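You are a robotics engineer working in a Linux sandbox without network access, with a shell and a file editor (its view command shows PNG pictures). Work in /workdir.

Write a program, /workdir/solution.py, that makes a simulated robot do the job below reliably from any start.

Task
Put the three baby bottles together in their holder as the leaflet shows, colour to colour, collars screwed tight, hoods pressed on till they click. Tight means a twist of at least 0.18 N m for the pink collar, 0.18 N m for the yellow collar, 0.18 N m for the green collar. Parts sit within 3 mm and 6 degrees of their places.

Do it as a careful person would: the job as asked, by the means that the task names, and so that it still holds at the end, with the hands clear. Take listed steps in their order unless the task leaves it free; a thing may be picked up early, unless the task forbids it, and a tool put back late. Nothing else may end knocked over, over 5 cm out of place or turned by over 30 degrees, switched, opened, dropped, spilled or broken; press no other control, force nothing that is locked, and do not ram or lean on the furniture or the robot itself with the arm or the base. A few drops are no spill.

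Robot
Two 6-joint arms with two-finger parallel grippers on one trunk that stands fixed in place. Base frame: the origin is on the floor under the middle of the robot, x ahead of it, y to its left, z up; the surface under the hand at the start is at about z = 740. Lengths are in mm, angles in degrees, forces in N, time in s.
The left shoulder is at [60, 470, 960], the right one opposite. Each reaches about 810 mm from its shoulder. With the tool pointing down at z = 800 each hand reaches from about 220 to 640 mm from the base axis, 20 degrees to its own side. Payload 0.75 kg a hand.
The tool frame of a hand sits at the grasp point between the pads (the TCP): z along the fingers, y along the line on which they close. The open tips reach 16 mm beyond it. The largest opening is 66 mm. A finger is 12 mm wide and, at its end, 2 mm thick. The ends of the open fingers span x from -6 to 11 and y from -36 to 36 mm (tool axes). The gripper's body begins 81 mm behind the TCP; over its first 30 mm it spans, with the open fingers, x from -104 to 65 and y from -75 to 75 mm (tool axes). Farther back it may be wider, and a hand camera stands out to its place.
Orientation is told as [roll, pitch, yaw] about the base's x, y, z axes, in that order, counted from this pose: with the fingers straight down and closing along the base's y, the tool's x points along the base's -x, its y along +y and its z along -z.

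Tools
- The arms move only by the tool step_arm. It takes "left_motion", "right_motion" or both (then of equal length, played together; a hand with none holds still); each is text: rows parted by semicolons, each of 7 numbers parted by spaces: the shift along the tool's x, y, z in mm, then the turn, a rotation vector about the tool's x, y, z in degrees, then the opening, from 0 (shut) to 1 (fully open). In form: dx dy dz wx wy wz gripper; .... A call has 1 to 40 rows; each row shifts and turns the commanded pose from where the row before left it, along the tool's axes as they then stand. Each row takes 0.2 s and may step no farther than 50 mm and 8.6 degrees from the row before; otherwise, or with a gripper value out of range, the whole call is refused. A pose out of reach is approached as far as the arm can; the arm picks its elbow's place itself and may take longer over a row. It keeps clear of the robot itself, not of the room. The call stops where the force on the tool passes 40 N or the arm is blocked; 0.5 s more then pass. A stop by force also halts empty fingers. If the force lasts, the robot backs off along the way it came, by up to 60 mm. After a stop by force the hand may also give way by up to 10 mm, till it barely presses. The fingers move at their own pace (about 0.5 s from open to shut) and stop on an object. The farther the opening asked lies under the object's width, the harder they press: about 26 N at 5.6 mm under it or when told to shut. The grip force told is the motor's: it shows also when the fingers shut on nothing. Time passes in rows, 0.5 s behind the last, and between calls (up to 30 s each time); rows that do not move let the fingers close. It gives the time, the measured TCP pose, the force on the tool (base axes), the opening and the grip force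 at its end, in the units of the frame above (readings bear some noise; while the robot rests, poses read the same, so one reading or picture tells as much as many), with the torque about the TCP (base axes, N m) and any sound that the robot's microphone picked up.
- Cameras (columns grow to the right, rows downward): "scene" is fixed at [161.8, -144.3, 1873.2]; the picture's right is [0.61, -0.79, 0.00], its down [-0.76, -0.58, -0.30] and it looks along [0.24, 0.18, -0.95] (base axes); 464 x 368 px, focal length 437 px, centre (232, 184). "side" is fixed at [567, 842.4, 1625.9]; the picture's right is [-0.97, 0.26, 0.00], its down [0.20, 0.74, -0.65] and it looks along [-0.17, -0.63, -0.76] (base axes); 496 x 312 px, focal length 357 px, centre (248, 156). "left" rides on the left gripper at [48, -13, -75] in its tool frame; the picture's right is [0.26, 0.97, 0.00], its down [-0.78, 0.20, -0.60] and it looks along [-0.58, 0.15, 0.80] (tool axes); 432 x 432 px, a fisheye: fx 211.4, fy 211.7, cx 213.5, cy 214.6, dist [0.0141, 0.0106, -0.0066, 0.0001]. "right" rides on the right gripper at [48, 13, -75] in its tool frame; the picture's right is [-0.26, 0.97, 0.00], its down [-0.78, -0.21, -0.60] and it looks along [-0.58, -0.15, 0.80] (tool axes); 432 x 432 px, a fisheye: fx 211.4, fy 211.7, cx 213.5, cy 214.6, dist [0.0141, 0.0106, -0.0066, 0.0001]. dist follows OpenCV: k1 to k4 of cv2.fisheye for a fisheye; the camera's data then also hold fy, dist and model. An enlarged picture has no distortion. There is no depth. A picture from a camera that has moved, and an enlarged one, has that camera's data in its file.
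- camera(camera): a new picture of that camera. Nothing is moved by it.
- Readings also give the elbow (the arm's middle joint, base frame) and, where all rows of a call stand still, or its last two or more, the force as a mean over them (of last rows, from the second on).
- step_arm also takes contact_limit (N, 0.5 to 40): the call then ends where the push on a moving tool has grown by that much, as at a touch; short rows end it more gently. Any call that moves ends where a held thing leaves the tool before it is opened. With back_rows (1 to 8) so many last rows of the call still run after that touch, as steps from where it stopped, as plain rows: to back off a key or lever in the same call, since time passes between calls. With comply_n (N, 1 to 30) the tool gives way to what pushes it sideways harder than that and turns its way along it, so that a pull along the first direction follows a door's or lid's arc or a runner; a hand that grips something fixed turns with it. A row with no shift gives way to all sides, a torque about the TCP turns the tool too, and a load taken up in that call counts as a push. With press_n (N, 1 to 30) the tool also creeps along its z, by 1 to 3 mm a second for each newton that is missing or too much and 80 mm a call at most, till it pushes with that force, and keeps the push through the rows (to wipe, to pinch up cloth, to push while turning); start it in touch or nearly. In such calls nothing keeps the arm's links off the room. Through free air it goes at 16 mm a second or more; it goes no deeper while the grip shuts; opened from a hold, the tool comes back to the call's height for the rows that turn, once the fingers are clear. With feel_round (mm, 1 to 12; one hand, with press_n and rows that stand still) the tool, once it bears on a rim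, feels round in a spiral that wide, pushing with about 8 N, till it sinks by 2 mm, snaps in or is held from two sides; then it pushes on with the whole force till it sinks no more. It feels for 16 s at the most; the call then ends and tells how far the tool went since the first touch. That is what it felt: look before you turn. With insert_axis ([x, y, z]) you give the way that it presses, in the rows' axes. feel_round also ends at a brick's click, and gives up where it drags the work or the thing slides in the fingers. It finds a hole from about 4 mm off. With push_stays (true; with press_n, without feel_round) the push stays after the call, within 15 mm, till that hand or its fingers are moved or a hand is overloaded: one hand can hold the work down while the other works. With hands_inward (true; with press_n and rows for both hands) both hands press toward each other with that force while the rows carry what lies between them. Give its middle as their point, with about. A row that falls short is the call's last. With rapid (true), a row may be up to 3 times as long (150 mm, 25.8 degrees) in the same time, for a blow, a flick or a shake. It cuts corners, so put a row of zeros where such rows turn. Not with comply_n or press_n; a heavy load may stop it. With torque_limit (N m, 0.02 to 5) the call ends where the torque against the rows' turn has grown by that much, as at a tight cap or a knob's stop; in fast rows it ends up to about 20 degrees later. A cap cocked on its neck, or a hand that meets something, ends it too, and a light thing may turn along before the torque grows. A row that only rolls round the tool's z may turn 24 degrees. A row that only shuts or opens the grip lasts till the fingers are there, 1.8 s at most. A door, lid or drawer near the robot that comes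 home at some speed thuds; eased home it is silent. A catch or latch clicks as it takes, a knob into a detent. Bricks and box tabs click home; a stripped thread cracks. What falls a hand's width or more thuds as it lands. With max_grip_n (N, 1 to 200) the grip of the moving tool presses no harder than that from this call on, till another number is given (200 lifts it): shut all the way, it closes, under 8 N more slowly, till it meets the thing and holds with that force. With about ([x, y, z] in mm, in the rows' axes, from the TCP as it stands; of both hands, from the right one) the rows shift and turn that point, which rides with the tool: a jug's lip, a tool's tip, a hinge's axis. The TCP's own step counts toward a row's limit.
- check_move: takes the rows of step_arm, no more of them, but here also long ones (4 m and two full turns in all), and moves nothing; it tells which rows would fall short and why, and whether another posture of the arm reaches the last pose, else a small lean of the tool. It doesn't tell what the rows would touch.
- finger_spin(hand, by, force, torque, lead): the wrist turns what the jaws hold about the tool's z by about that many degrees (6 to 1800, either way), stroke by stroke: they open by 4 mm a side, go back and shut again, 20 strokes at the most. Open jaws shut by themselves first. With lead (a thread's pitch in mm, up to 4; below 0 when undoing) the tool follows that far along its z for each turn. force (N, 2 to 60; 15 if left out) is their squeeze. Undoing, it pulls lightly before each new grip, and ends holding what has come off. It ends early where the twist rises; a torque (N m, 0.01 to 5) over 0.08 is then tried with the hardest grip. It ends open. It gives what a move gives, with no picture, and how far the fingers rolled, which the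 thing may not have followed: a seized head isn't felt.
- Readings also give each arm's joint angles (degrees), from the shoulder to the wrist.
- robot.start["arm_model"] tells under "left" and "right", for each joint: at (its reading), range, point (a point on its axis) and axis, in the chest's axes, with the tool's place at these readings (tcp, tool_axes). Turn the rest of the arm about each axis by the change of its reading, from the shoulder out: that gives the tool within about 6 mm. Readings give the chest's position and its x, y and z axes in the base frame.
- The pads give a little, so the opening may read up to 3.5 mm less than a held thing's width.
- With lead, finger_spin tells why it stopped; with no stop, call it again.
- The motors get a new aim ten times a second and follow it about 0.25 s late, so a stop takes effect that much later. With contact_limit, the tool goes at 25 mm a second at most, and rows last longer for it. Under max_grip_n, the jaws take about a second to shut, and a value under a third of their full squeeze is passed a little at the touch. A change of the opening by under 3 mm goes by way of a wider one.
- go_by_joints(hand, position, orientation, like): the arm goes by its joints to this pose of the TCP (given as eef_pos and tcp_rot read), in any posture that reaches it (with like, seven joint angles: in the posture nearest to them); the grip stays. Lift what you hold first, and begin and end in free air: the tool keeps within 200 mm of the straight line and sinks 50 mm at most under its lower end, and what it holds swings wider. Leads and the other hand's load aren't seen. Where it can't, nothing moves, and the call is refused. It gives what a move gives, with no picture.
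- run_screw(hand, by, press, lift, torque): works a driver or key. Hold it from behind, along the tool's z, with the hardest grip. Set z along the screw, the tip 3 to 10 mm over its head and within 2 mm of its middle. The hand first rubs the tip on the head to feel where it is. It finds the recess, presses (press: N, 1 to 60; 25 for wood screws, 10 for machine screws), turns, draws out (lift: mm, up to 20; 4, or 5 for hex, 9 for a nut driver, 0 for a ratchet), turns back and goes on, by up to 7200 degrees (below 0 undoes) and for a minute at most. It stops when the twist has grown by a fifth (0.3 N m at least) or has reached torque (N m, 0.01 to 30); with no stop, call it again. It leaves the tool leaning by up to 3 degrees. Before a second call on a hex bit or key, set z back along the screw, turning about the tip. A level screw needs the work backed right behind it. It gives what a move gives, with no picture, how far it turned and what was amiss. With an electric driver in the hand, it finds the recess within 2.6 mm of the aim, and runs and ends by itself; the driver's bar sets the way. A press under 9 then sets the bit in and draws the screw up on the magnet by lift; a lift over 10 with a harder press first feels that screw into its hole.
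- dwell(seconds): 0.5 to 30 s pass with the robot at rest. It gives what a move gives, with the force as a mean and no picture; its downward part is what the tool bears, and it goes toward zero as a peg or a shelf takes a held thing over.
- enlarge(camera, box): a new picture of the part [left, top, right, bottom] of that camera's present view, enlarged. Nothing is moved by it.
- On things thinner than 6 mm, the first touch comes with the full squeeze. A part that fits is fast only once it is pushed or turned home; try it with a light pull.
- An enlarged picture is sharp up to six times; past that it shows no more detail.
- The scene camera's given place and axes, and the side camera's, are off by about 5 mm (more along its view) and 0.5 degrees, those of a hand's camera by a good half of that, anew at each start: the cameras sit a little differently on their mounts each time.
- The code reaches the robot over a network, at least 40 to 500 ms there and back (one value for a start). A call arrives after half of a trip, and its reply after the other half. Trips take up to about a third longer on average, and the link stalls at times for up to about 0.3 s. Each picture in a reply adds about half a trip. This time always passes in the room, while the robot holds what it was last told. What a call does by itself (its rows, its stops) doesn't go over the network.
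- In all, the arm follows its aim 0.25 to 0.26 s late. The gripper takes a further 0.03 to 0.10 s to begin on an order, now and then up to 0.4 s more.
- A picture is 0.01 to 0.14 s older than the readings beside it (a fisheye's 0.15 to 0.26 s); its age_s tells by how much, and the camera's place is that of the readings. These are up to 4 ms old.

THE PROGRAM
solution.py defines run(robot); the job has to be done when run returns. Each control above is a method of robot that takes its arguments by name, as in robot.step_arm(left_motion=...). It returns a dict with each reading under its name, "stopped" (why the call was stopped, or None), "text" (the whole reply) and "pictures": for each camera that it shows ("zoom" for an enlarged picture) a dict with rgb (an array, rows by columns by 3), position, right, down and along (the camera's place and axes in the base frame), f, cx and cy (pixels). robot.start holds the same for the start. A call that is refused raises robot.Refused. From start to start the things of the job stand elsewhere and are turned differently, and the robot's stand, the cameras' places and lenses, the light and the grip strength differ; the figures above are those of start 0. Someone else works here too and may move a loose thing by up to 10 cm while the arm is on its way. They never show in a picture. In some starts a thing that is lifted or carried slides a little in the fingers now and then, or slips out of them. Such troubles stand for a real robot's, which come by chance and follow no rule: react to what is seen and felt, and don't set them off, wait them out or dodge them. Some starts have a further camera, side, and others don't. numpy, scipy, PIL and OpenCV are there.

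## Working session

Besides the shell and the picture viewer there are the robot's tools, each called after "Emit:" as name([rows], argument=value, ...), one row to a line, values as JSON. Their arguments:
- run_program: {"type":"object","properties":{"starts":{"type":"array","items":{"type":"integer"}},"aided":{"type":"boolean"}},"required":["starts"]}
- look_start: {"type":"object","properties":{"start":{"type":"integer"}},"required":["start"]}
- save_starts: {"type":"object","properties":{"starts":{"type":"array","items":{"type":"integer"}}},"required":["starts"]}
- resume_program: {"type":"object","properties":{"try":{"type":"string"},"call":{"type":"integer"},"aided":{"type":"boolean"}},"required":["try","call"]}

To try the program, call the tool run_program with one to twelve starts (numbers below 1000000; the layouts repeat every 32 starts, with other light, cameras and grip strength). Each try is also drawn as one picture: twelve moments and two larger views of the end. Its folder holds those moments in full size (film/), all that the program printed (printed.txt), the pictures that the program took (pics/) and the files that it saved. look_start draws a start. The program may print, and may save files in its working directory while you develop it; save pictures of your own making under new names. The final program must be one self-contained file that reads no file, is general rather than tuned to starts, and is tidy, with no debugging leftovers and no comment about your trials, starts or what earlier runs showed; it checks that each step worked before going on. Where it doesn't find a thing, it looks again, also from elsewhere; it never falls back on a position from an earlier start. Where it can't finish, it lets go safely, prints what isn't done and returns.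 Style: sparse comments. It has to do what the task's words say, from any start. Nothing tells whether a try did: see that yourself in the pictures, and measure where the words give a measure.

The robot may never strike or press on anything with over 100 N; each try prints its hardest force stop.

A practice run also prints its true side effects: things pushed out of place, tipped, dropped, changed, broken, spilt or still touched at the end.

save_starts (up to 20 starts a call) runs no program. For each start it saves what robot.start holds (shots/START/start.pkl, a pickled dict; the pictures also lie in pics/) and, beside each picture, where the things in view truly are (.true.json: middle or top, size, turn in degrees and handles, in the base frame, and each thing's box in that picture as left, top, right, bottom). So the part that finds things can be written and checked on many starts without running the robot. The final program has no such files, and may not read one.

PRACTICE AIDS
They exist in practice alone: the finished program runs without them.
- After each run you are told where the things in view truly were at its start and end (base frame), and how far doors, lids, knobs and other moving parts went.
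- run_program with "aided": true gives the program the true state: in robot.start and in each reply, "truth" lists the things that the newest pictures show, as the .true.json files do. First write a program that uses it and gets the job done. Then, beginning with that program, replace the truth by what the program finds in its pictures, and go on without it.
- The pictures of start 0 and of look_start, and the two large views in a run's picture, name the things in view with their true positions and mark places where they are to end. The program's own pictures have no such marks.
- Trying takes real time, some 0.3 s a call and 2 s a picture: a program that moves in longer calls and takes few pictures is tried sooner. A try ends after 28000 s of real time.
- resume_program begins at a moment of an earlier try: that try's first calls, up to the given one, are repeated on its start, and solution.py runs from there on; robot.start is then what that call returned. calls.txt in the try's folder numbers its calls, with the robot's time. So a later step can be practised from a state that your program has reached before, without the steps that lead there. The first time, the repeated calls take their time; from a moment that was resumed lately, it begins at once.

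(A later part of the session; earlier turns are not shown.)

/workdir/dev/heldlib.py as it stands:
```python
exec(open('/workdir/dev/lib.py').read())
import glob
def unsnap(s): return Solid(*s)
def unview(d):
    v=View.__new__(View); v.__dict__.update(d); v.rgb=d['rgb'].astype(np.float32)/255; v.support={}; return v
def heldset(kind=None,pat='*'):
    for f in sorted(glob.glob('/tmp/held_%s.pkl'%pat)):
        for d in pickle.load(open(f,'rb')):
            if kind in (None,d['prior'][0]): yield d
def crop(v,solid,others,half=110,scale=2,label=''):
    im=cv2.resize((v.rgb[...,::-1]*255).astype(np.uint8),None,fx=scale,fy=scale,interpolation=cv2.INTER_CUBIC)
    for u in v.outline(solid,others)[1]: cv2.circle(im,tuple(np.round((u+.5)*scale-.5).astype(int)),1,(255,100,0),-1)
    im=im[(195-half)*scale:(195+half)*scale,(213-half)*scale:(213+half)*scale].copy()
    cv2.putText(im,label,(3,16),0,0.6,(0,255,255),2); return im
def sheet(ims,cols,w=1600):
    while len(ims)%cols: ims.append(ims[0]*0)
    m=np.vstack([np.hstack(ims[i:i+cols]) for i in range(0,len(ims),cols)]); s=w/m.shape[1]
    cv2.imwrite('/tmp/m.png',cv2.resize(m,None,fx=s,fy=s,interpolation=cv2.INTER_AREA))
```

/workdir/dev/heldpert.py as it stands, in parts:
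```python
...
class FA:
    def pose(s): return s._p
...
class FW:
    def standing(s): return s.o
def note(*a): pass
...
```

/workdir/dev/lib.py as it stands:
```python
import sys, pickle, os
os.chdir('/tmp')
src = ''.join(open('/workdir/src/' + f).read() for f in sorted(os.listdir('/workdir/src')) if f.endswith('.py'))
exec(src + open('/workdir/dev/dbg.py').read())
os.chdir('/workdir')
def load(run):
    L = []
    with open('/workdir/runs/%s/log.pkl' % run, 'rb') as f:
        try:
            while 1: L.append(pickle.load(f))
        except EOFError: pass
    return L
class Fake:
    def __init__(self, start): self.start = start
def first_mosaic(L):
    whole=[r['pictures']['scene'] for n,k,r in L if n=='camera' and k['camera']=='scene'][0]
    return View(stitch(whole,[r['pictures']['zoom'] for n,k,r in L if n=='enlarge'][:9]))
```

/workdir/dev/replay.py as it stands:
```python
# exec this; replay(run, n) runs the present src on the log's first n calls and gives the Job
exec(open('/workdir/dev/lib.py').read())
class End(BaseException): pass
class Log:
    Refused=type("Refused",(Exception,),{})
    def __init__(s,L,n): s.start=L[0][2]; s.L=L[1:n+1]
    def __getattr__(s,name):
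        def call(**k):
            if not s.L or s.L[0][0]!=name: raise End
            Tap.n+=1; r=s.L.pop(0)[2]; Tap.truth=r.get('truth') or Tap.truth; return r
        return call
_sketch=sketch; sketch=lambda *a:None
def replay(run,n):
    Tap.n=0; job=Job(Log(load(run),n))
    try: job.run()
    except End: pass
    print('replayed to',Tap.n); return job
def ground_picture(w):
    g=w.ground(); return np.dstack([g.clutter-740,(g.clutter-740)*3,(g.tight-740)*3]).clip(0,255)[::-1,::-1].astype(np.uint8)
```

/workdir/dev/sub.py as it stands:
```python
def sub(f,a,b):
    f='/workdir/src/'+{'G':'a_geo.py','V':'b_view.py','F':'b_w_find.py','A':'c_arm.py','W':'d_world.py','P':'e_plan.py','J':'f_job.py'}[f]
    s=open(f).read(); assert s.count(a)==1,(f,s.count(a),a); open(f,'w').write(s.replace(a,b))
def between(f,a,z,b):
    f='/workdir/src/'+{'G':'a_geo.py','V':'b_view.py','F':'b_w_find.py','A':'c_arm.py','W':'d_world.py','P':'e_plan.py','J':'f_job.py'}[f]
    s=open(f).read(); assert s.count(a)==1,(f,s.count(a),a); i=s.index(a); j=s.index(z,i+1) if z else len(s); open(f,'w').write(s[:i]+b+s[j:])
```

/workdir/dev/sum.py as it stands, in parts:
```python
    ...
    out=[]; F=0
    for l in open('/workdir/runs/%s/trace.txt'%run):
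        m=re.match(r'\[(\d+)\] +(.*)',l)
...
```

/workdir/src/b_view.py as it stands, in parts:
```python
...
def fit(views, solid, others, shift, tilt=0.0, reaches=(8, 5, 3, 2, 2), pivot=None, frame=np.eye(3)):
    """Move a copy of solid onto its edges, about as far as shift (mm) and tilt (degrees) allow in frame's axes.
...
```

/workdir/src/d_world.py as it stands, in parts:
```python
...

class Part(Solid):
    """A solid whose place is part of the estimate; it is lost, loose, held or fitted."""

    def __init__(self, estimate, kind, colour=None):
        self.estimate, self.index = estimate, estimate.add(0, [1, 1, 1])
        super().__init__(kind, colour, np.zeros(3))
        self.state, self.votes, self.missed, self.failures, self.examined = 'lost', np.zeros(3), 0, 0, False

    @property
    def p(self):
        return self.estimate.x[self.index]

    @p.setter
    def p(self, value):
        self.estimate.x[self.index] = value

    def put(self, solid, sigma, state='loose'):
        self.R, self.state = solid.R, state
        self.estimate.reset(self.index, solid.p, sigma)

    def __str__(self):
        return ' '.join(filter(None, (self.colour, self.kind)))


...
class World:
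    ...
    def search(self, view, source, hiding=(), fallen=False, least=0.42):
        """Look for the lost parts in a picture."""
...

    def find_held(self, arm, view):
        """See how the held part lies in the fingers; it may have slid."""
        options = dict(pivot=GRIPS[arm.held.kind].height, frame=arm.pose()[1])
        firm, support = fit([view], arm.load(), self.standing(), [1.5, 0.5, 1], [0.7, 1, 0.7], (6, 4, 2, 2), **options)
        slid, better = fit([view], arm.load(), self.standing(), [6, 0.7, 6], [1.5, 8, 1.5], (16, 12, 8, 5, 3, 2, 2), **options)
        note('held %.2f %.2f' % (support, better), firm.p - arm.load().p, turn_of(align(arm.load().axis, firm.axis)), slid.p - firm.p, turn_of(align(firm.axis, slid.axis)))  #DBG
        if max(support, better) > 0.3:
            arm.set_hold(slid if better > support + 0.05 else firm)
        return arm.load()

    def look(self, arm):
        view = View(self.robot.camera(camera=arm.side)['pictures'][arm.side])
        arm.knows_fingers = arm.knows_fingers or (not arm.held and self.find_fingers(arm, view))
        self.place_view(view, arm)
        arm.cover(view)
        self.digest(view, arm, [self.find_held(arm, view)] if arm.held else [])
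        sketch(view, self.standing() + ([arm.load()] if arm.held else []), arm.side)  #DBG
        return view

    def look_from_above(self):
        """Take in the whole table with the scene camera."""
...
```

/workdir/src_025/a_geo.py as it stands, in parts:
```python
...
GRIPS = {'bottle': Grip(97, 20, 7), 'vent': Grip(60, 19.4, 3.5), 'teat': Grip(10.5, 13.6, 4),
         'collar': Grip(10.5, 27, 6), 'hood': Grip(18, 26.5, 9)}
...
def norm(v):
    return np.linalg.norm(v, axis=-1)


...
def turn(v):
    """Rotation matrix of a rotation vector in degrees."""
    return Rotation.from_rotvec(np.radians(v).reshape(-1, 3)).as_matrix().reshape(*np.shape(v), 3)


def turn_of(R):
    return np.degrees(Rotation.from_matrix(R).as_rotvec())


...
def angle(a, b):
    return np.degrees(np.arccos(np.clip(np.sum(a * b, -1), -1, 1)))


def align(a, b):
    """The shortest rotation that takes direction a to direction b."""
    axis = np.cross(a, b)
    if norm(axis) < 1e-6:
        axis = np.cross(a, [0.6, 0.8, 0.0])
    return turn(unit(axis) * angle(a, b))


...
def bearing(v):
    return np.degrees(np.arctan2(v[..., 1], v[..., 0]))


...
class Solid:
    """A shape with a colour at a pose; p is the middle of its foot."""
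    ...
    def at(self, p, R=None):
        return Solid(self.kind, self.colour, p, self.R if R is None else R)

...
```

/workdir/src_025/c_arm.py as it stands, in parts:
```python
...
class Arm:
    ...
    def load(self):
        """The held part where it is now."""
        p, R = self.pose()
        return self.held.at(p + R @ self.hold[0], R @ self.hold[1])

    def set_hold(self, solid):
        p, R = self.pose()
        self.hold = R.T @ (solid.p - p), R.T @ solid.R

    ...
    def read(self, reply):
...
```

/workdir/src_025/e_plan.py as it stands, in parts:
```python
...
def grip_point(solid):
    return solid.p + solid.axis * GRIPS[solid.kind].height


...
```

View /tmp/m.png

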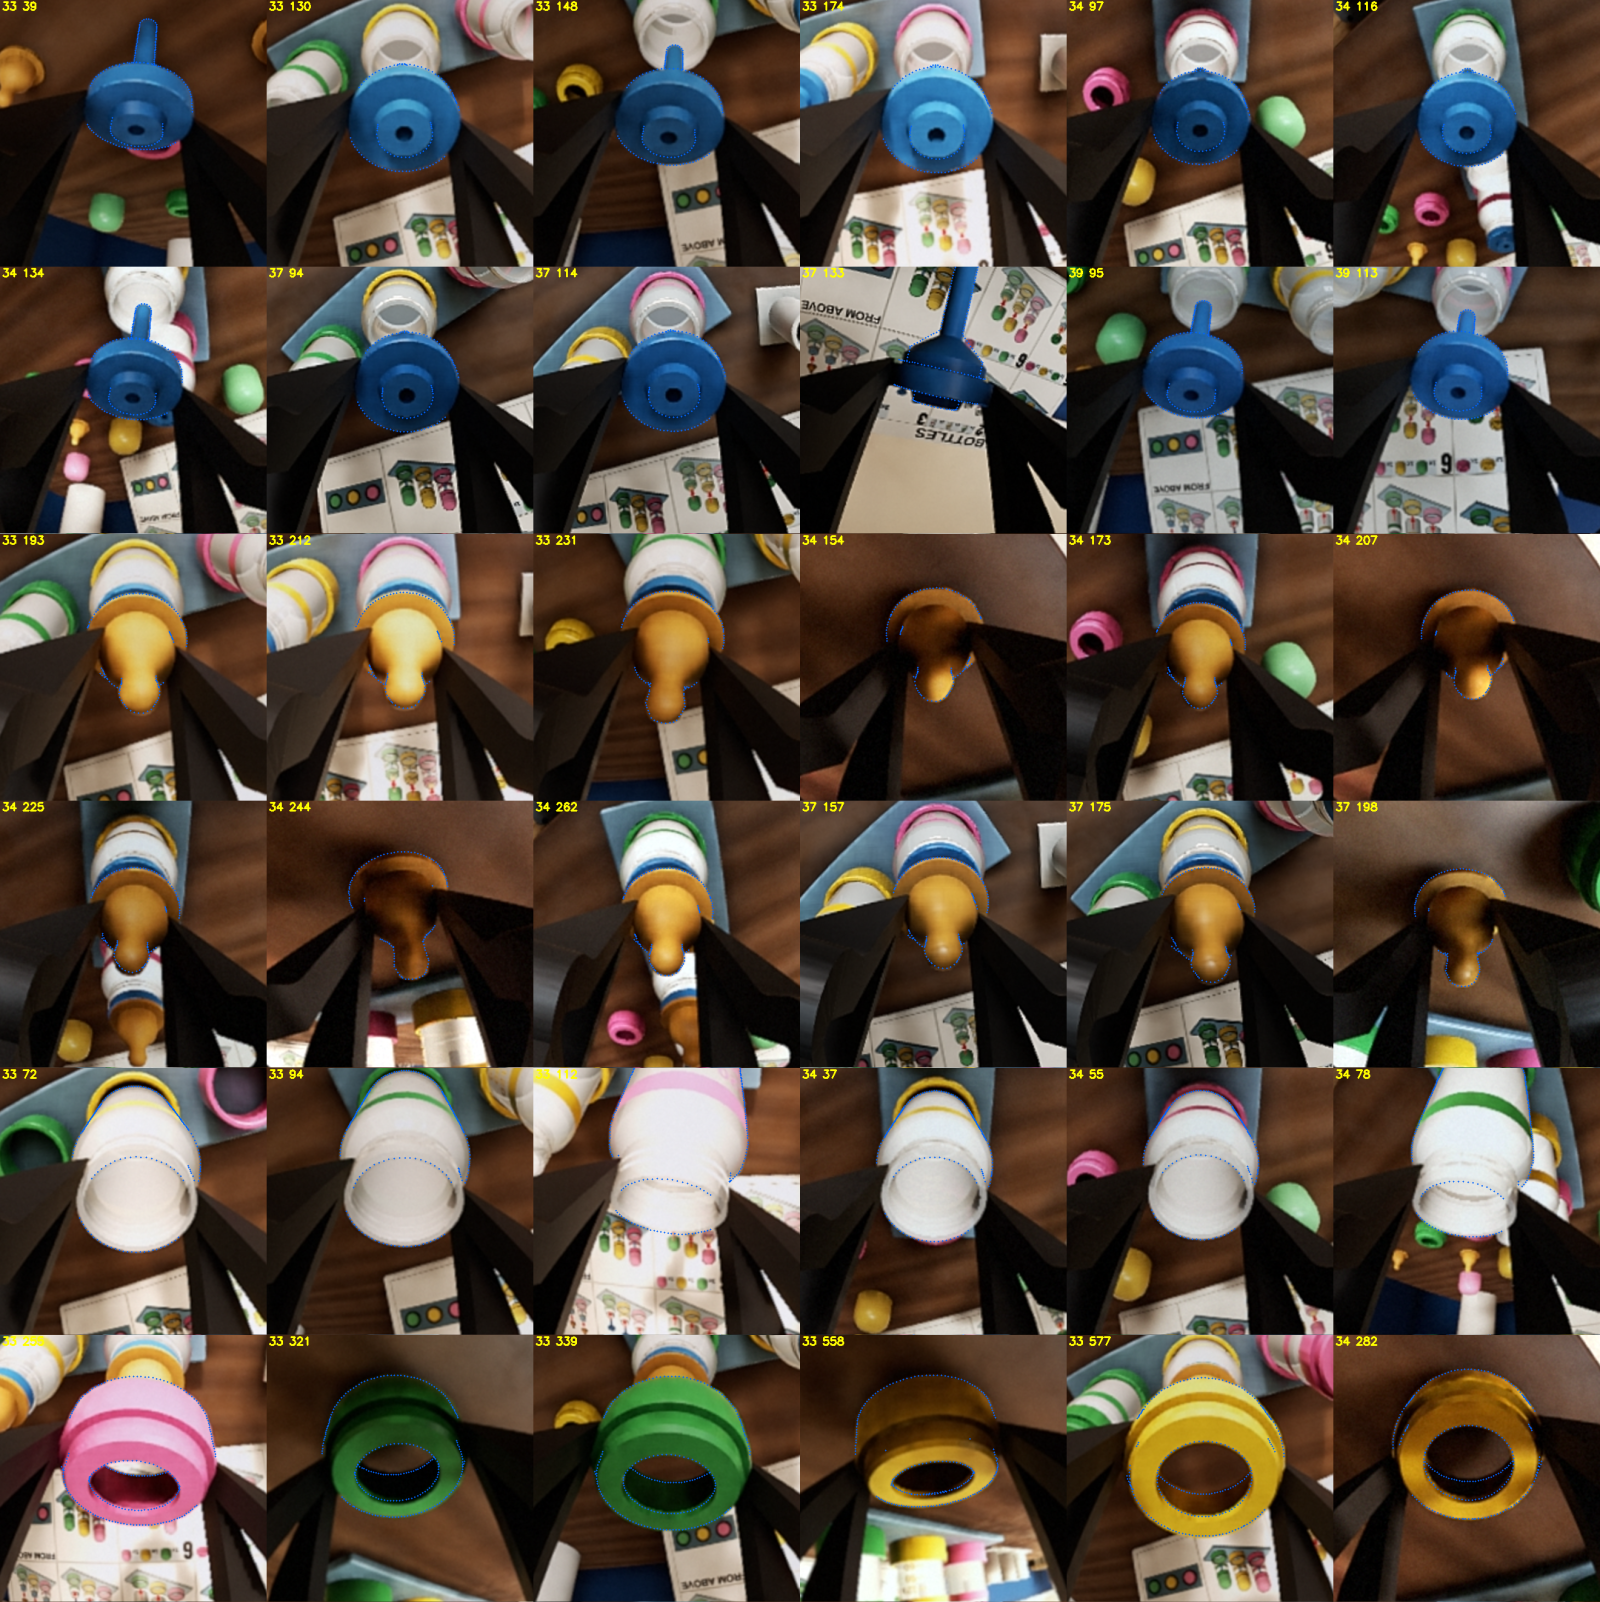

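```bash
cd /workdir; export OMP_NUM_THREADS=1; python3 - <<'E'
exec(open('/workdir/dev/heldlib.py').read())
last=None
for d in heldset():
    k=(d['run'],d['grip_n'])
    if k!=last:
        p,R=d['pose']; s=unsnap(d['after']); g=Solid(s.kind,s.colour,p+R@d['gripped'][0],R@d['gripped'][1])
        sh=R.T@(grip_point(s)-grip_point(g)); t=angle(s.axis,g.axis)
        if norm(sh)>1.8 or t>2.5: print(d['run'],d['n'],s.kind,sh,round(t,1))
    last=k
E
python3 dev/sum.py p 025_start3{3,4,7,9} 025_start4{1,2} | cut -c1-1200
```

```text
025_start33 255 collar [-1.9  0.2  0.5] 0.3
025_start33 577 collar [-3.   0.2 -2.7] 0.5
025_start33 656 hood [ 2.5 -0.5 -1. ] 1.3
025_start34 244 teat [-0.1 -0.  -2.4] 1.7
025_start37 133 vent [-1.7  0.6  5.7] 4.6
025_start37 413 collar [-1.7  0.2  0.8] 0.3
025_start39 113 vent [-1.3  0.2  1.7] 0.6
025_start39 131 vent [-1.6  0.2  1.7] 0.9
025_start39 472 collar [-2.3 -0.5 -0.8] 1.2
025_start41 165 vent [-1.3  0.3  1.3] 0.5
025_start42 357 collar [ 3.2  0.2 -4.5] 0.4
025_start33 | 37:v24 ok | 55:h36 (0.9 0.9 -0 F8) | 70:b0 ok | 92:b6 ok | 110:b30 ok | 128:v0 ok | 146:v12 (0.6 -1.6 12 F0) (0.0 -0.2 0 F9) | 172:v0 ok | 191:t0 ok | 210:t0 ok | 229:t12 (2.6 -2.5 5 F7) (0.4 -0.8 0 F4) | 253:c18 (3.5 -2.4 8 F7) SLID263[0.20 0.55 2.0mm 20°] (1.3 0.0 15 F7) (-1.9 0.2 0 F4) | 319:c12 SLID321[0.54 0.61 1.2mm 1°] ok | 337:c12 (1.3 -1.0 14 F7) (2.4 -1.9 9 F8) SLID351[0.34 0.67 1.5mm 11°] ok 
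  !446 the grip on the green collar is wrong
   | 556:c30 ok | 575:c0 SLID577[0.42 0.56 0.6mm 1°] (3.6 -1.6 14 F3) (1.0 -0.4 14 F6) (-0.4 0.4 -0 F8) | 654:h0 (2.4 0.6 8 F13) (1.3 -1.6 8 F13) (1.3 -2.2 9 F15) (0.6 -2.8 10 F16) (2.2 -3.1 9 F16) (1.8 0.1 10 F7) SLID692[0.37 0.47 1.9mm 4°] (1.3 -3.1 11 F20) 
  !698 the pink hood would not go down
   | 711:h0 SLID713[0.26 0.20 1.4mm 1°] SLID715[0.33 0.30 0.6mm 3°] (2.0 -2.4 12 F10) SLID723[0.35 0.34 5.6mm 2°] (2.0 -1.7 10 F21) SLID731[0.39 0.46 1.5mm 8°] (3.0 -1.0 9 F22) (1.8 -2.8 10 F19) (1.2 -2.4 10 F21) (1.5 -2.4 11 F21) SLID756[0.30 0.44 4.0mm 9°] (3.9 0.4 9 F19) 
  !759 the pink hood would not go down
   | 772:h18 (1.6 -1.8 2 F10) | 791:h0 SLID793[0.37 0.35 5.8mm 7°] (2.7 -2.8 7 F15) (0.3 -1.7 9 F5) (2.6 -0.5 9 F12) (0.6 -2.9 9 F16) (3.2 -0.9 10 F16) SLID822[0.38 0.36 0.8mm 6°] (1.5 0.2 10 F13) (1.1 -3.2 9 F16) 
  !831 the pink hood would not go down
   | 844:h6 SLID846[0.22 0.19 1.0mm 1°] (1.7 -2.7 9 F15) (0.9 -1.1 10 F14) (1.7 -2.5 11 F14) (1.9 -1.3 10 F15) ok | 890:h0 (0.4 -0.2 0 F8) | 908:h12 ok | 930:h0 (-0.0 0.5 0 F9) | 948:h0 (3.2 0.6 4 F5) ok
025_start34 | 35:b0 ok | 53:b0 ok | 76:b24 ok | 95:v0 ok | 114:v0 ok | 132:v18 ok | 152:t0 ok | 171:t0 ok 
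  !184 the teat isn't where it was
   | 205:t0 ok | 223:t0 ok | 242:t24 ok | 260:t0 ok | 280:c0 ok | 299:c0 ok | 364:c6 SLID366[0.52 0.59 0.9mm 1°] ok | 382:c0 (1.3 -2.1 14 F11) (1.7 -1.7 13 F9) (1.3 -3.1 13 F11) (0.0 -0.9 15 F17) (2.0 0.1 15 F15) (-1.1 0.3 -1 F13) | 461:c18 ok | 520:h18 ok | 541:h30 (0.6 0.4 1 F6) | 561:h0 ok | 582:h51 (1.1 2.5 9 F3) (0.6 1.9 8 F7) (2.8 3.1 6 F6) (-1.2 1.0 9 F7) ok
025_start37 | 35:b0 ok | 54:b0 ok | 72:b18 ok | 92:v0 ok | 112:v0 ok | 131:v62 SLID133[0.53 0.61 1.5mm 4°] ok | 155:t0 ok | 173:t0 ok | 196:t12 ok | 214:t18 (1.1 -0.5 5 F0) (3.3 -0.8 4 F2) (-0.7 -0.3 -0 F9) | 247:c0 ok | 266:c0 (1.4 -2.4 13 F12) (-0.6 1.6 -2 F14) | 338:c0 ok | 356:c0 ok | 411:c18 ok | 523:h30 ok | 542:h0 (0.7 1.1 -1 F8) | 560:h0 (3.0 -1.5 5 F11) ok | 586:h0 (1.2 0.0 -0 F5) | 604:h0 ok
025_start39 | 35:b12 ok | 54:b12 ok | 75:b12 ok | 93:v18 ok | 111:v12 ok | 129:v12 ok | 151:t0 ok | 169:t12 ok | 187:t12 (1.1 0.1 5 F0) (1.6 -0.0 -0 F11) | 211:t18 ok | 230:t12 (0.9 -2.0 4 F0) (0.4 0.6 -0 F5) | 260:c0 ok | 278:c12 (1.7 -0.9 14 F7) (-0.4 0.6 -1 F7) | 378:c12 ok | 470:c6 ok | 488:c18 (3.1 -1.0 13 F5) (-0.9 0.3 14 F5) (2.1 -1.1 4 F5) (0.8 -2.2 4 F6) (0.7 -1.4 13 F5) (0.6 -1.8 13 F8) (0.2 0.9 -1 F11) | 615:h0 (-0.3 -1.0 0 F7) | 633:h12 (2.1 -0.2 6 F0) ok | 658:h18 (1.7 0.4 1 F9) | 678:h12 ok | 701:h24 (1.7 -0.0 1 F7) | 720:h18 (2.9 -1.3 8 F6) ok
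025_start41 | 35:h30 (0.4 -1.6 0 F7) | 51:c41 ok | 67:b0 ok | 88:b6 ok | 106:b0 ok | 127:v0 ok | 145:v6 ok | 163:v30 ok | 184:t0 ok | 202:t0 ok | 223:t12 ok | 241:t0 ok | 260:t41 ok | 284:c18 ok | 368:c0 ok | 418:c0 (4.4 -0.0 9 F15) (3.3 -2.6 11 F16) SLID434[0.51 0.57 2.6mm 10°] (0.1 0.4 13 F12) (1.4 -1.5 13 F7) (-1.0 0.0 -1 F16) | 495:h0 (-0.1 0.4 0 F8) | 513:h0 ok | 535:h0 (-0.7 -1.2 -0 F7) | 553:h0 ok | 572:h18 ok
025_start42 | 40:b0 ok | 59:b0 ok | 80:b6 ok | 98:v41 ok | 116:v30 ok | 135:v0 ok | 155:t0 ok | 174:t0 ok | 192:t0 ok | 213:t18 ok | 231:c0 ok | 283:c0 ok | 301:c0 ok | 355:c36 ok | 410:h24 ok | 428:h6 ok | 448:h30 (1.6 0.5 2 F6) | 466:h0 ok
```

```bash
cd /workdir; export OMP_NUM_THREADS=1; cat > /tmp/e.py <<'E'
exec(open('/workdir/dev/sub.py').read())
between('W','    def find_held(self, arm, view):','    def look(self, arm):','''    def find_held(self, arm, view):
        """See how the held part lies in the fingers; it may have slid or swung between the pads."""
        last, R, others = arm.load(), arm.pose()[1], self.standing()
        options = dict(pivot=GRIPS[last.kind].height, frame=R)
        pivot = last.p + last.axis * options['pivot']
        best, support = fit([view], last, others, [1.5, 0.5, 1], [0.7, 1, 0.7], (6, 4, 2, 2), **options)
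        needed, firm = support + 0.04, (best, support)
        for x, z, swing in SLIDES:
            T = turn(R[:, 1] * swing)
            guess = last.at(pivot + T @ (last.p - pivot) + R @ [x, 0, z], T @ last.R)
            slid, better = fit([view], guess, others, [4, 0.7, 4], [1.5, 6, 1.5], (10, 7, 5, 3, 2, 2), **options)
            worth = better - 0.004 * norm(slid.p - last.p) - 0.002 * angle(slid.axis, last.axis)
            if worth > needed:
                best, support, needed = slid, better, worth
        note('held %.2f %.2f' % (firm[1], support), firm[0].p - last.p, turn_of(align(last.axis, firm[0].axis)), best.p - firm[0].p, turn_of(align(firm[0].axis, best.axis)))  #DBG
        if support > 0.3:
            arm.set_hold(best)
        return arm.load()

''')
sub('W','''class Part(Solid):''','''# Ways in which a part may have moved between the pads: along the tool's x and z, and round its y.
SLIDES = ((0, 0, 0), (4, 0, 0), (-4, 0, 0), (0, 6, 0), (0, -6, 0), (0, 0, 10), (0, 0, -10), (0, 0, 20), (0, 0, -20))


class Part(Solid):''')
E
python3 /tmp/e.py; (for k in vent teat bottle ; do python3 dev/heldeval.py $k | sed 's/.*| //'; done;  time python3 dev/heldpert.py vent) & (for k in collar hood ; do python3 dev/heldeval.py $k | sed 's/.*| //'; done; python3 dev/heldpert.py teat) ; wait
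```

```text
new mean [-0.28  0.06 -0.18] sd [0.7  0.58 1.46] tilt rms 0.78 support [0.45 0.62 0.73]
new mean [ 0.37  0.12 -0.  ] sd [0.68 0.73 0.7 ] tilt rms 0.67 support [0.48 0.72 0.78]
new mean [-0.18  0.32  0.91] sd [0.55 0.71 0.77] tilt rms 1.48 support [0.48 0.59 0.69]
new mean [ 0.34 -0.22 -0.29] sd [1.03 0.94 0.65] tilt rms 0.51 support [0.65 0.71 0.82]
new mean [0.27 0.11 0.43] sd [0.65 0.86 0.84] tilt rms 0.95 support [0.66 0.71 0.89]
vent 37 bad after one [0.16 0.41 0.57 0.59 0.46] after two [0.16 0.24 0.51 0.49 0.41] tilt>3 [0.03 0.05 0.27 0.35 0.27]
teat 45 bad after one [0.07 0.29 0.22 0.27 0.  ] after two [0.02 0.16 0.22 0.24 0.02] tilt>3 [0.   0.   0.29 0.29 0.02]
real	1m11.722s
user	1m11.301s
sys	0m0.080s
```

```bash
cd /workdir; export OMP_NUM_THREADS=1; python3 dev/heldeval.py vent v | awk '{print}' | cut -c1-110 > /tmp/a.txt & python3 dev/heldeval.py collar v | cut -c1-110 > /tmp/b.txt; wait; cat /tmp/a.txt; awk '$(NF)!=$(NF-1)' /tmp/b.txt
```

```text
33 39 [ 0.3 -1.6  0.5  0.7  0. ] [ 0.3 -1.6  0.5  0.7  0. ] held 0.77 0.77
33 130 [ 0.2 -0.1 -0.4  0.5  0. ] [ 0.2 -0.1 -0.4  0.5  0. ] held 0.76 0.76
33 132 [-0.9 -0.3 -2.7  0.2  0. ] [-0.9 -0.3 -2.7  0.2  0. ] held 0.70 0.70
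33 148 [ 0.2 -0.1  0.1  0.2  0. ] [ 0.2 -0.1  0.1  0.2  0. ] held 0.76 0.76
33 156 [ 2.  -0.2  2.3  0.5  1. ] [ 2.  -0.2  2.3  0.5  1. ] held 0.72 0.72
33 174 [-0.2 -0.1 -0.8  0.   1. ] [-0.2 -0.1 -0.8  0.   1. ] held 0.72 0.72
34 97 [-0.9  0.8  0.2  0.6  0. ] [-0.9  0.8  0.2  0.6  0. ] held 0.74 0.74
34 116 [ 0.  -0.5  0.3  0.3  0. ] [ 0.  -0.5  0.3  0.3  0. ] held 0.77 0.77
34 134 [-0.6 -0.  -1.8  1.3  1. ] [-0.6 -0.  -1.8  1.3  1. ] held 0.70 0.70
37 94 [0.3 0.3 0.3 0.1 0. ] [0.3 0.3 0.3 0.1 0. ] held 0.72 0.72
37 114 [ 0.7 -0.1 -0.3  0.6  0. ] [ 0.7 -0.1 -0.3  0.6  0. ] held 0.77 0.77
37 133 [-1.2  1.2  3.   4.8  1. ] [-0.1  0.  -7.1  2.2  1. ] held 0.53 0.65
37 136 [-1.9  1.9  2.6  0.5  4. ] [-2.2  2.   2.9  0.9  4. ] held 0.36 0.45
39 95 [-1.3  0.5  0.9  0.6  0. ] [-1.3  0.5  0.9  0.6  0. ] held 0.75 0.75
39 113 [ 0.2 -0.2  0.4  0.5  0. ] [ 0.2 -0.2  0.4  0.5  0. ] held 0.79 0.79
39 131 [-0.6 -0.3  0.5  0.9  0. ] [-0.6 -0.3  0.5  0.9  0. ] held 0.78 0.78
41 129 [ 0.5 -0.3  0.   0.7  0. ] [ 0.5 -0.3  0.   0.7  0. ] held 0.73 0.73
41 147 [-1.   0.8  0.3  0.5  0. ] [-1.   0.8  0.3  0.5  0. ] held 0.77 0.77
41 165 [-0.  -0.5  0.8  0.6  0. ] [-0.  -0.5  0.8  0.6  0. ] held 0.80 0.80
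42 100 [-0.8 -0.4 -0.7  0.6  0. ] [-0.8 -0.4 -0.7  0.6  0. ] held 0.59 0.59
42 118 [-0.6  0.1 -0.4  0.6  0. ] [-0.6  0.1 -0.4  0.6  0. ] held 0.78 0.78
42 137 [-0.5  0.8 -0.9  0.6  1. ] [-0.5  0.8 -0.9  0.6  1. ] held 0.78 0.78
38 old mean [-0.3   0.09  0.07] sd [0.7  0.61 1.01] tilt rms 1.01 | new mean [-0.28  0.06 -0.18] sd [0.7  0.58
33 321 [0.2 0.2 0.3 2.1 0. ] [0.2 0.3 0.3 2.1 0. ] held 0.54 0.61
33 577 [-0.4  0.4  2.5  0.4  1. ] [-0.3  0.4  2.5  0.3  1. ] held 0.42 0.59
34 366 [-1.  -1.4  1.1  1.3  0. ] [-1.1 -1.4  1.3  1.4  0. ] held 0.52 0.59
41 434 [-1.1  0.7  1.9 13.1 11. ] [-1.3  0.9  2.3 18.  11. ] held 0.51 0.63
69 old mean [-0.17  0.32  0.89] sd [0.54 0.69 0.76] tilt rms 1.3 | new mean [-0.18  0.32  0.91] sd [0.55 0.71 
```

```bash
cd /workdir; cat dev/ent.py dev/ent2.py; ls /tmp/ent* ; python3 dev/ent2.py collar | cut -c1-150 | head -60
```

```text
exec(open('/workdir/dev/replay.py').read())
REC=[]
_look=World.look; _put=Job.put
def put(s,arm,stack,spot):
    global CUR; CUR=(stack,spot,Tap.n); 
    try: return _put(s,arm,stack,spot)
    finally: CUR=None
CUR=None
def look(s,arm):
    v=_look(s,arm)
    if arm.held and CUR and not CUR[1]:
        l=arm.load(); g=seated(arm.held,CUR[0]); T=true_solids(); off=l.middle-g.middle
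        base=CUR[0][-1]; tb=[t for t in T if t.kind==base.kind and norm(t.p-base.p)<20]; th=[t for t in T if t.kind==l.kind and norm(t.p-l.p)<20]
        if tb and th:
            tb,th=tb[0],th[0]; true=th.middle-tb.middle-(g.middle-base.middle)*UP; R=rot_z(bearing(arm.pose()[1][:,1])-90)
            REC.append(dict(run=RUN,n=Tap.n,put=CUR[2],kind=l.kind,h=off[2]-SEATS[l.kind].entry,est=off@R,err=(off-true)@R,lean=l.lean,tilt=th.tilt,btilt=getattr(tb,'tilt',0),tool=angle(arm.pose()[1][:,2],-UP),rad=bearing(g.p-arm.shoulder)-bearing(R[:,0])))
    return v
World.look=look; Job.put=put
for RUN in sys.argv[2:]: replay(RUN,9999)
pickle.dump(REC,open('/tmp/ent_%s.pkl'%sys.argv[1],'wb'))
import pickle,numpy as np,sys
np.set_printoptions(precision=1,suppress=True,linewidth=200)
R=pickle.load(open('/tmp/ent_a.pkl','rb'))+pickle.load(open('/tmp/ent_b.pkl','rb'))
for kind in('bottle','vent','teat','collar','hood'):
    seen=set(); S=[]
    for d in R:
        if d['kind']==kind and d['h']<8 and (d['run'],d['put']) not in seen: seen.add((d['run'],d['put'])); S.append(d)
    e=np.array([d['err'] for d in S]); print(kind,len(S),'err mean',e.mean(0),'sd',e.std(0),'max',np.abs(e).max(0),'true tilt %.1f'%np.mean([d['tilt'] for d in S]))
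    if kind in sys.argv: 
        for d in S: print('  ',d['run'][-2:],d['n'],'err',d['err'],'est',d['est'][:2],'lean %.0f true %d base %d tool %d rad %d'%(d['lean'],d['tilt'],d['btilt'],d['tool'],(d['rad']+180)%360-180))
/tmp/ent_a.pkl
/tmp/ent_b.pkl
bottle 18 err mean [0.2 0.1 0.3] sd [0.4 0.5 0.3] max [0.7 0.9 0.9] true tilt 0.2
vent 18 err mean [0.5 0.2 0.3] sd [0.6 0.5 0.5] max [2.5 1.9 1.5] true tilt 0.7
teat 18 err mean [-0.1 -0.1 -0.8] sd [0.6 0.5 0.9] max [1.8 1.  2.2] true tilt 0.9
collar 18 err mean [ 0.2 -0.1 -0.1] sd [0.7 0.6 0.7] max [1.6 1.2 1.5] true tilt 0.1
   33 257 err [-0.2 -0.2 -0.7] est [ 2.  -0.3] lean 0 true 0 base 0 tool 18 rad 0
   33 341 err [1.1 0.9 1.5] est [ 0.1 -1.1] lean 0 true 0 base 0 tool 12 rad -3
   33 580 err [-0.4 -0.8 -0.6] est [-2.2  1.6] lean 0 true 0 base 0 tool 0 rad 3
   41 288 err [ 0.5  0.9 -0.3] est [1.1 0.1] lean 0 true 0 base 0 tool 18 rad -5
   41 372 err [-0.6  0.  -0.6] est [0.2 0.6] lean 1 true 0 base 0 tool 0 rad 0
   41 422 err [ 0.7  0.5 -0.4] est [-1.1 -0.4] lean 0 true 0 base 0 tool 0 rad -4
   42 235 err [-0.3 -0.1 -1. ] est [-0.1  1.3] lean 0 true 0 base 0 tool 0 rad 5
   42 305 err [ 1.2 -0.5  0.8] est [-0.1  0. ] lean 0 true 0 base 0 tool 0 rad 2
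   42 360 err [ 0.6 -0.  -0. ] est [-0.3 -0.4] lean 0 true 0 base 0 tool 36 rad -14
   34 303 err [-0.3 -0.5  0.3] est [0.5 0.1] lean 0 true 0 base 0 tool 0 rad -4
   34 386 err [ 1.6 -0.8 -1.1] est [0.1 2. ] lean 0 true 1 base 0 tool 0 rad 3
   34 465 err [-0.2  0.5  0.4] est [-2.3  1.1] lean 0 true 0 base 0 tool 18 rad 10
   37 270 err [-0.3  0.  -0.8] est [ 1.1 -0.2] lean 0 true 0 base 0 tool 0 rad -2
   37 360 err [-0.5  0.6  0.1] est [ 0.1 -0.2] lean 0 true 0 base 0 tool 0 rad 3
   37 415 err [ 0.4 -1.2 -0.1] est [0.2 1.6] lean 0 true 1 base 1 tool 17 rad 5
   39 282 err [ 0.7 -0.7 -0.4] est [ 0.7 -0.7] lean 0 true 0 base 0 tool 12 rad 0
   39 382 err [ 0.9 -0.1  1.3] est [-0.5  0.2] lean 0 true 0 base 0 tool 12 rad 4
   39 492 err [-0.7  0.3  0. ] est [0.7 0.1] lean 0 true 0 base 0 tool 18 rad -4
hood 20 err mean [-1.3 -0.2  0. ] sd [2.2 0.9 1.7] max [7.5 3.4 5.6] true tilt 1.3
```

```bash
cd /workdir; cat > /tmp/t.py <<'E'
exec(open('/workdir/dev/lib.py').read())
import re
for run,a,b in (('025_start34',382,420),('025_start39',488,530),('025_start41',418,450),('025_start33',575,600)):
    L=load(run); tr=open('/workdir/runs/%s/trace.txt'%run).read().split('\n'); print(run)
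    for n in range(a,b):
        name,k,r=L[n]
        for l in tr:
            if l.startswith('[%d] '%n) and re.search('settled|down',l): print('     ',re.sub(' +',' ',l)[:70])
        if name=='camera' and r.get('truth'):
            T=[t for t in r['truth']]; c=max((t for t in T if 'collar' in t['name']),key=lambda t:t['centre'][2]); c0=np.array(c['centre'])
            near=[t for t in T if norm(np.array(t['centre'])[:2]-c0[:2])<12]
            bt=[t for t in near if 'bottle' in t['name'] and 'holder' not in t['name']]
            if not bt: continue
            b0=np.array(bt[0]['centre']); print(n,'bottle',b0[:2],'radial %d'%bearing(b0-[60,470 if k['camera']=='left' else -470,0]),' '.join('%s%s t%d'%(t['name'].split()[-1][:3],np.array(t['centre'])[:2]-b0[:2],t['tilt']) for t in near if t is not bt[0] and 'holder' not in t['name']))
E
python3 /tmp/t.py
```

```text
025_start34
384 bottle [336. 193.] radial -45 tub[1. 0.] t0 tea[ 1. -1.] t0 col[0. 0.] t0
386 bottle [336. 193.] radial -45 tub[1. 0.] t0 tea[ 1. -1.] t0 col[2. 2.] t1
      [388] settled 2 [-0.2 -0.6 -0.2] 0.3
      [389] down [ 1.3 -2.1 14.4] [-1.3 0.7 11.7] 
392 bottle [336. 193.] radial -45 tub[0. 0.] t0 tea[ 1. -1.] t0 col[0. 0.] t1
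      [393] settled 1 [ 0.3 0.6 -0.1] 1.1
      [394] down [ 1.7 -1.7 12.7] [-3.5 2.9 9.2] 
397 bottle [336. 193.] radial -45 tub[0. 0.] t0 tea[ 1. -1.] t0 col[0. 0.] t1
      [398] settled 1 [ 0.1 0.5 -0.5] 0.6
      [399] down [ 1.3 -3.1 13.2] [ 1.1 -2.6 11. ] 
402 bottle [336. 193.] radial -45 tub[ 0. -1.] t0 tea[ 1. -1.] t0 col[ 1. -1.] t3
      [403] settled 1 [ 0.3 -0.3 0.8] 0.1
      [404] down [ 0. -0.9 15.2] [-1.8 1.1 17. ] 
407 bottle [336. 193.] radial -45 tub[ 0. -1.] t0 tea[ 1. -1.] t0 col[-1.  0.] t1
      [408] settled 1 [-0.5 -0.2 -0.1] 0.8
      [409] down [ 2. 0.1 15. ] [-4.2 4.6 15.5] 
412 bottle [336. 193.] radial -45 tub[0. 0.] t0 tea[ 1. -1.] t0 col[1. 0.] t0
      [414] settled 2 [-0.2 -0.5 -0.3] 0.2
      [417] down [-1.1 0.3 -0.9] [ 0.2 -0. 13. ] 
025_start39
490 bottle [528.  71.] radial -40 tub[0. 1.] t0 tea[0. 1.] t0 col[1. 1.] t0
492 bottle [528.  71.] radial -40 tub[0. 1.] t0 tea[0. 1.] t0 col[1. 0.] t0
      [496] settled 4 [ 1. -0.5 1.8] 0.6
      [497] down [ 3.1 -1. 12.9] [ 3.4 -2.8 5.6] 
500 bottle [528.  71.] radial -40 tub[1. 0.] t0 tea[2. 0.] t0 col[ 1. -1.] t5
      [503] settled 3 [ 0.5 -0.1 0.9] 0.2
      [504] down [-0.9 0.3 14.5] [-3.2 3.8 5.7] 
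507 bottle [528.  71.] radial -40 tub[1. 0.] t0 tea[2. 0.] t0 col[-1.  0.] t0
      [509] settled 2 [ 0.6 -0.2 0.4] 0.9
      [511] down [ 2.1 -1.1 4.2] [-0.6 -0.7 5.5] 
514 bottle [528.  72.] radial -40 tub[1. 0.] t0 tea[1. 0.] t0 col[ 1. -2.] t2
      [517] settled 3 [-0.1 -0.6 0.7] 0.2
      [519] down [ 0.8 -2.2 4.3] [ 0. -0.9 6.1] 
522 bottle [528.  71.] radial -40 tub[ 0. -1.] t0 tea[ 1. -1.] t0 col[ 0. -1.] t1
      [523] settled 1 [ 0.1 0. -1.2] 0.2
      [524] down [ 0.7 -1.4 13.2] [-0.4 -0.3 5.5] 
527 bottle [528.  71.] radial -40 tub[ 0. -1.] t0 tea[ 0. -2.] t0 col[ 1. -2.] t1
      [529] settled 2 [-0.1 0.2 -1. ] 0.3
025_start41
420 bottle [468. 252.] radial -28 tub[1. 1.] t0 tea[1. 1.] t0 col[3. 1.] t0
422 bottle [468. 252.] radial -28 tub[1. 1.] t0 tea[1. 1.] t0 col[-1.  1.] t0
      [423] settled 1 [0.6 0.1 0.1] 0.6
      [425] down [ 4.4 -0. 9.2] [ 0.3 1.3 15.7] 
428 bottle [468. 253.] radial -28 tub[ 1. -1.] t0 tea[ 2. -1.] t0 col[ 1. -1.] t11
      [429] settled 1 [ 0.6 -0.2 0. ] 0.2
      [431] down [ 3.3 -2.6 10.6] [-2. 0.9 16.9] 
434 bottle [468. 253.] radial -28 tub[ 1. -1.] t0 tea[ 3. -2.] t1 col[ 1. -1.] t11
      [435] settled 1 [0.1 0.1 0.1] 0.2
      [436] down [ 0.1 0.4 13. ] [ 1.6 -0.6 12.4] 
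439 bottle [468. 253.] radial -28 tub[0. 1.] t0 tea[1. 0.] t0 col[0. 0.] t6
      [440] settled 1 [ 0.6 -0.2 0.7] 0.1
      [441] down [ 1.4 -1.5 13.2] [1.2 0.1 7.5] 
444 bottle [468. 253.] radial -28 tub[0. 0.] t0 tea[1. 0.] t0 col[ 2. -2.] t4
      [446] settled 2 [-0.2 0.4 0.3] 0.2
      [449] down [-1. 0. -1.4] [ 4.5 -2.1 16.5] 
025_start33
577 bottle [523. 179.] radial -32 tea[-2.  0.] t0 tub[-1.  0.] t0 col[ 3. -2.] t1
580 bottle [523. 179.] radial -32 tea[-2.  0.] t0 tub[-1.  0.] t0 col[-2.  3.] t0
      [583] settled 3 [ 0.6 0.4 -0.2] 0.8
      [584] down [ 3.6 -1.6 13.8] [-9.8 5.9 3.9] 
587 bottle [523. 179.] radial -32 tea[ 0. -1.] t0 tub[ 0. -1.] t0 col[2. 0.] t3
      [590] settled 3 [ 0.1 0.1 -0.1] 0.2
      [591] down [ 1. -0.4 13.7] [0.3 0.1 6.3] 
      [594] settled 0 [0.2 0.4 0.2] 0.5
594 bottle [523. 179.] radial -32 tea[ 1. -1.] t0 tub[ 0. -1.] t0 col[ 0. -1.] t0
      [597] down [-0.4 0.4 -0.4] [-4.6 2.6 8.4] 
```

```bash
cd /workdir; grep -l "feel_round" runs/*/solution.py | head; grep -l "press_n" runs/*/solution.py | head -20; ls dev; ls runs | tr '\n' ' '; df -h /workdir | tail -1
```

```text
runs/010_start3/solution.py
runs/011_start3/solution.py
runs/012_start3/solution.py
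runs/014_start3/solution.py
runs/015_start3/solution.py
runs/016_start3/solution.py
runs/017_start3/solution.py
runs/018_start3/solution.py
runs/019_start3/solution.py
runs/010_start3/solution.py
runs/011_start3/solution.py
runs/012_start3/solution.py
runs/014_start3/solution.py
runs/015_start3/solution.py
runs/016_start3/solution.py
runs/017_start3/solution.py
runs/018_start3/solution.py
runs/019_start3/solution.py
build.sh
cal1.pkl
cal1.py
cal2.py
cal3.py
colstat.py
dbg.py
det1.py
ent.py
ent2.py
exp1.py
exp2.py
exp3.py
exp4.py
fake.py
fing.py
fing2.py
fing3.py
geo0.py
heldeval.py
heldlib.py
heldpert.py
heldset.py
lib.py
main_dbg.py
mont.py
plot.py
rec.py
replay.py
stiff.py
stiff2.py
sub.py
sum.py
surv.py
tr.sh
zooms.pkl
002_start0 004_start0 005_start0 005_start1 005_start4 005_start9 006_start0 007_start0 007_start4 008_start10 008_start5 009_start3 010_start3 011_start3 012_start3 013_start3 013_start6 014_start3 015_start3 016_start3 017_start3 018_start3 019_start3 020_start0 020_start1 020_start10 020_start11 020_start2 020_start3 020_start4 020_start5 020_start6 020_start7 020_start8 020_start9 021_start3 022_start3 023_start3 024_start0 024_start3 024_start5 024_start8 025_start33 025_start34 025_start37 025_start39 025_start41 025_start42 /dev/vda        252G  4.1G   78G   5% /
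```

```bash
cd /workdir; grep -n "feel_round" runs/01*/solution.py | cut -c1-220 | head -12; grep -hi -E "felt|spiral|sank|rim" runs/01*/trace.txt runs/01*/printed.txt | cut -c1-260 | head -20
```

```text
runs/010_start3/solution.py:835:    L.send([[0, 0, 0, 0, 0, 0, 0]] * 5, press_n=8, feel_round=4); state(L, 'felt'); peek(w, L)
runs/011_start3/solution.py:835:    L.send([[0, 0, 0, 0, 0, 0, 0]] * 5, press_n=8, feel_round=4); state(L, 'felt'); peek(w, L)
runs/012_start3/solution.py:835:    L.send([[0, 0, 0, 0, 0, 0, 0]] * 5, press_n=8, feel_round=4); state(L, 'felt'); peek(w, L)
runs/014_start3/solution.py:835:    L.send([[0, 0, 0, 0, 0, 0, 0]] * 5, press_n=8, feel_round=4); state(L, 'felt'); peek(w, L)
runs/015_start3/solution.py:835:    L.send([[0, 0, 0, 0, 0, 0, 0]] * 5, press_n=8, feel_round=4); state(L, 'felt'); peek(w, L)
runs/016_start3/solution.py:835:    L.send([[0, 0, 0, 0, 0, 0, 0]] * 5, press_n=8, feel_round=4); state(L, 'felt'); peek(w, L)
runs/017_start3/solution.py:835:    L.send([[0, 0, 0, 0, 0, 0, 0]] * 5, press_n=8, feel_round=4); state(L, 'felt'); peek(w, L)
runs/018_start3/solution.py:836:    L.send([[0, 0, 0, 0, 0, 0, 0]] * 5, press_n=8, feel_round=4); state(L, 'felt'); peek(w, L)
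runs/019_start3/solution.py:836:    L.send([[0, 0, 0, 0, 0, 0, 0]] * 5, press_n=8, feel_round=4); state(L, 'felt'); peek(w, L)
[113] felt tcp [521.7 297.7 866.7] F [-2.9, 3.2, 7.2] T [0.16, 0.04, -0.05] w 51.0 32.7 q [-20.8  30.5  82.9  -0.1  62.5  -0.4]
[113] felt tcp [521.7 297.7 866.7] F [-2.9, 3.2, 7.2] T [0.16, 0.04, -0.05] w 51.0 32.7 q [-20.8  30.5  82.9  -0.1  62.5  -0.4]
[113] felt tcp [521.7 297.7 866.7] F [-2.9, 3.2, 7.2] T [0.16, 0.04, -0.05] w 51.0 32.7 q [-20.8  30.5  82.9  -0.1  62.5  -0.4]
[113] felt tcp [521.7 297.7 866.7] F [-2.9, 3.2, 7.2] T [0.16, 0.04, -0.05] w 51.0 32.7 q [-20.8  30.5  82.9  -0.1  62.5  -0.4]
[113] felt tcp [521.7 297.7 866.7] F [-2.9, 3.2, 7.2] T [0.16, 0.04, -0.05] w 51.0 32.7 q [-20.8  30.5  82.9  -0.1  62.5  -0.4]
[113] felt tcp [521.7 297.7 866.7] F [-2.9, 3.2, 7.2] T [0.16, 0.04, -0.05] w 51.0 32.7 q [-20.8  30.5  82.9  -0.1  62.5  -0.4]
[113] felt tcp [521.7 297.7 866.7] F [-2.9, 3.2, 7.2] T [0.16, 0.04, -0.05] w 51.0 32.7 q [-20.8  30.5  82.9  -0.1  62.5  -0.4]
[113] felt tcp [521.7 297.7 866.7] F [-2.9, 3.2, 7.2] T [0.16, 0.04, -0.05] w 51.0 32.7 q [-20.8  30.5  82.9  -0.1  62.5  -0.4]
```

```bash
cd /workdir; grep -A8 -B12 "felt" runs/010_start3/trace.txt | cut -c1-200 | tail -22; sed -n 825,838p runs/010_start3/solution.py | cut -c1-200
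```

```text
[105] inhand 0.7 251 moved [-0.3  0.1  1.2] tilt [-0.  -0.3  0. ] mid [521.8 300.  930.9] [('bottle holder', [520.0, 300.0, 759.0], -90.0, 0), ('yellow bottle', [521.0, 300.0, 804.0], -123.0, 0), ('te
[105] seen 0.19 pr:0.85/104 yr:0.92/70 gr:0.78/103 yb:0.83/101  v:0.87/60  t:0.87/23 gb:0.98/12  t:0.88/38 ph:0.98/63 gc:0.70/59
[108] settled 2 [0.1 0.1 0.3] [-0.2 -0.   0.2]
[109] inhand 0.73 248 moved [-0.   0.1  0.1] tilt [-0.2  0.1  0. ] mid [521.3 299.8 920.9] [('bottle holder', [520.0, 300.0, 759.0], -90.0, 0), ('yellow bottle', [521.0, 300.0, 804.0], -123.0, 0), ('t
[109] base [521.1 299.6 752.3] F [10.7, -4.6, 0.5]
[110]   >> step_arm stopped in row 18 (left hand): the force on the tool changed by as much as was asked; the commanded pose now lies on the row's line, as far along as the tool got
[110] stopped: stopped in row 18 (left hand): the force on the tool changed by as much as was asked; the commanded pose now lies on the row's line, as far along as the tool got [-5.3, 1.8, -0.6]
[110] down stopped in row 18 (left hand): the force on the tool changed by as much as was asked; the commanded pose now lies on the row's line, as far along as the tool got [-1.3  0.  18.4] F [-5.3, 1
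[111] inhand 0.65 247 moved [ 0.3 -0.2 -1.3] tilt [ 0.2  0.  -0. ] mid [519.5 299.6 878.4] [('bottle holder', [520.0, 300.0, 759.0], -90.0, 0), ('yellow bottle', [521.0, 300.0, 804.0], -123.0, 0), ('t
[112] calls 112
[112] before tcp [521.  298.8 883. ] F [-5.3, 1.8, -0.6] T [-0.05, -0.14, 0.0] w 51.0 32.9 q [-20.7  29.6  81.   -0.2  66.2  -0.7]
[113]   >> step_arm the left tool went since the first touch: [-1.5, -0.5, -0.6]
[113] felt tcp [521.7 297.7 866.7] F [-2.9, 3.2, 7.2] T [0.16, 0.04, -0.05] w 51.0 32.7 q [-20.8  30.5  82.9  -0.1  62.5  -0.4]
[114] [('bottle holder', [520.0, 300.0, 759.0], -90.0, 0), ('yellow bottle', [520.0, 299.0, 804.0], -122.0, 0), ('teat', [520.0, 298.0, 883.0], 87.0, 0), ('vent tube', [520.0, 298.0, 834.0], 140.0, 0)
[116]   >> finger_spin fingers rolled: 180.0 | strokes: 4
[116] spun tcp [519.7 297.7 865.7] F [6.0, -2.5, -0.2] T [0.12, 0.13, 0.01] w 65.5 0.0 q [-20.9  30.5  83.   -0.2  62.8 117.9]
[117] [('bottle holder', [520.0, 300.0, 759.0], -90.0, 0), ('yellow bottle', [521.0, 300.0, 804.0], -153.0, 0), ('teat', [522.0, 300.0, 883.0], 56.0, 0), ('vent tube', [521.0, 300.0, 834.0], 109.0, 0)
[119]   >> finger_spin fingers rolled: 393.0 | strokes: 7
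[119] spun tcp [521.3 299.  863.1] F [2.6, -0.8, 0.4] T [-0.1, -0.12, 0.05] w 66.0 0.1 q [-20.9  30.6  83.4   0.5  61.8 153.9]
[120] [('bottle holder', [520.0, 300.0, 759.0], -90.0, 0), ('yellow bottle', [521.0, 299.0, 804.0], -128.0, 0), ('teat', [521.0, 299.0, 883.0], 81.0, 0), ('vent tube', [521.0, 299.0, 834.0], 134.0, 0)
    pick(w, L, get(w, 'collar', 'yellow')); s = put(w, L, bottle, 94, 62); side(w, s.p)
    note('calls', Tap.n); more(w, L)
Tap.replay = ('009_start3', 112)
def state(L, what):
    r = L.reply; note(what, 'tcp', L.pose()[0], 'F', r['left_contact_force'], 'T', r['left_torque'], 'w', r['left_width'], r['left_finger_force'], 'q', L.q)
def peek(w, L):
    v = w.look(L); sketch(v, [], 'peek'); note(truth_near(np.array([520, 300.]))); side(w, np.array([520, 300, 860.]))
def more(w, L):
    robot = w.robot
    state(L, 'before')
    L.send([[0, 0, 0, 0, 0, 0, 0]] * 5, press_n=8, feel_round=4); state(L, 'felt'); peek(w, L)
    L.read(robot.finger_spin(hand='left', by=180, lead=3, torque=0.25)); state(L, 'spun'); peek(w, L)
    L.read(robot.finger_spin(hand='left', by=900, lead=3, torque=0.25)); state(L, 'spun'); peek(w, L)
```

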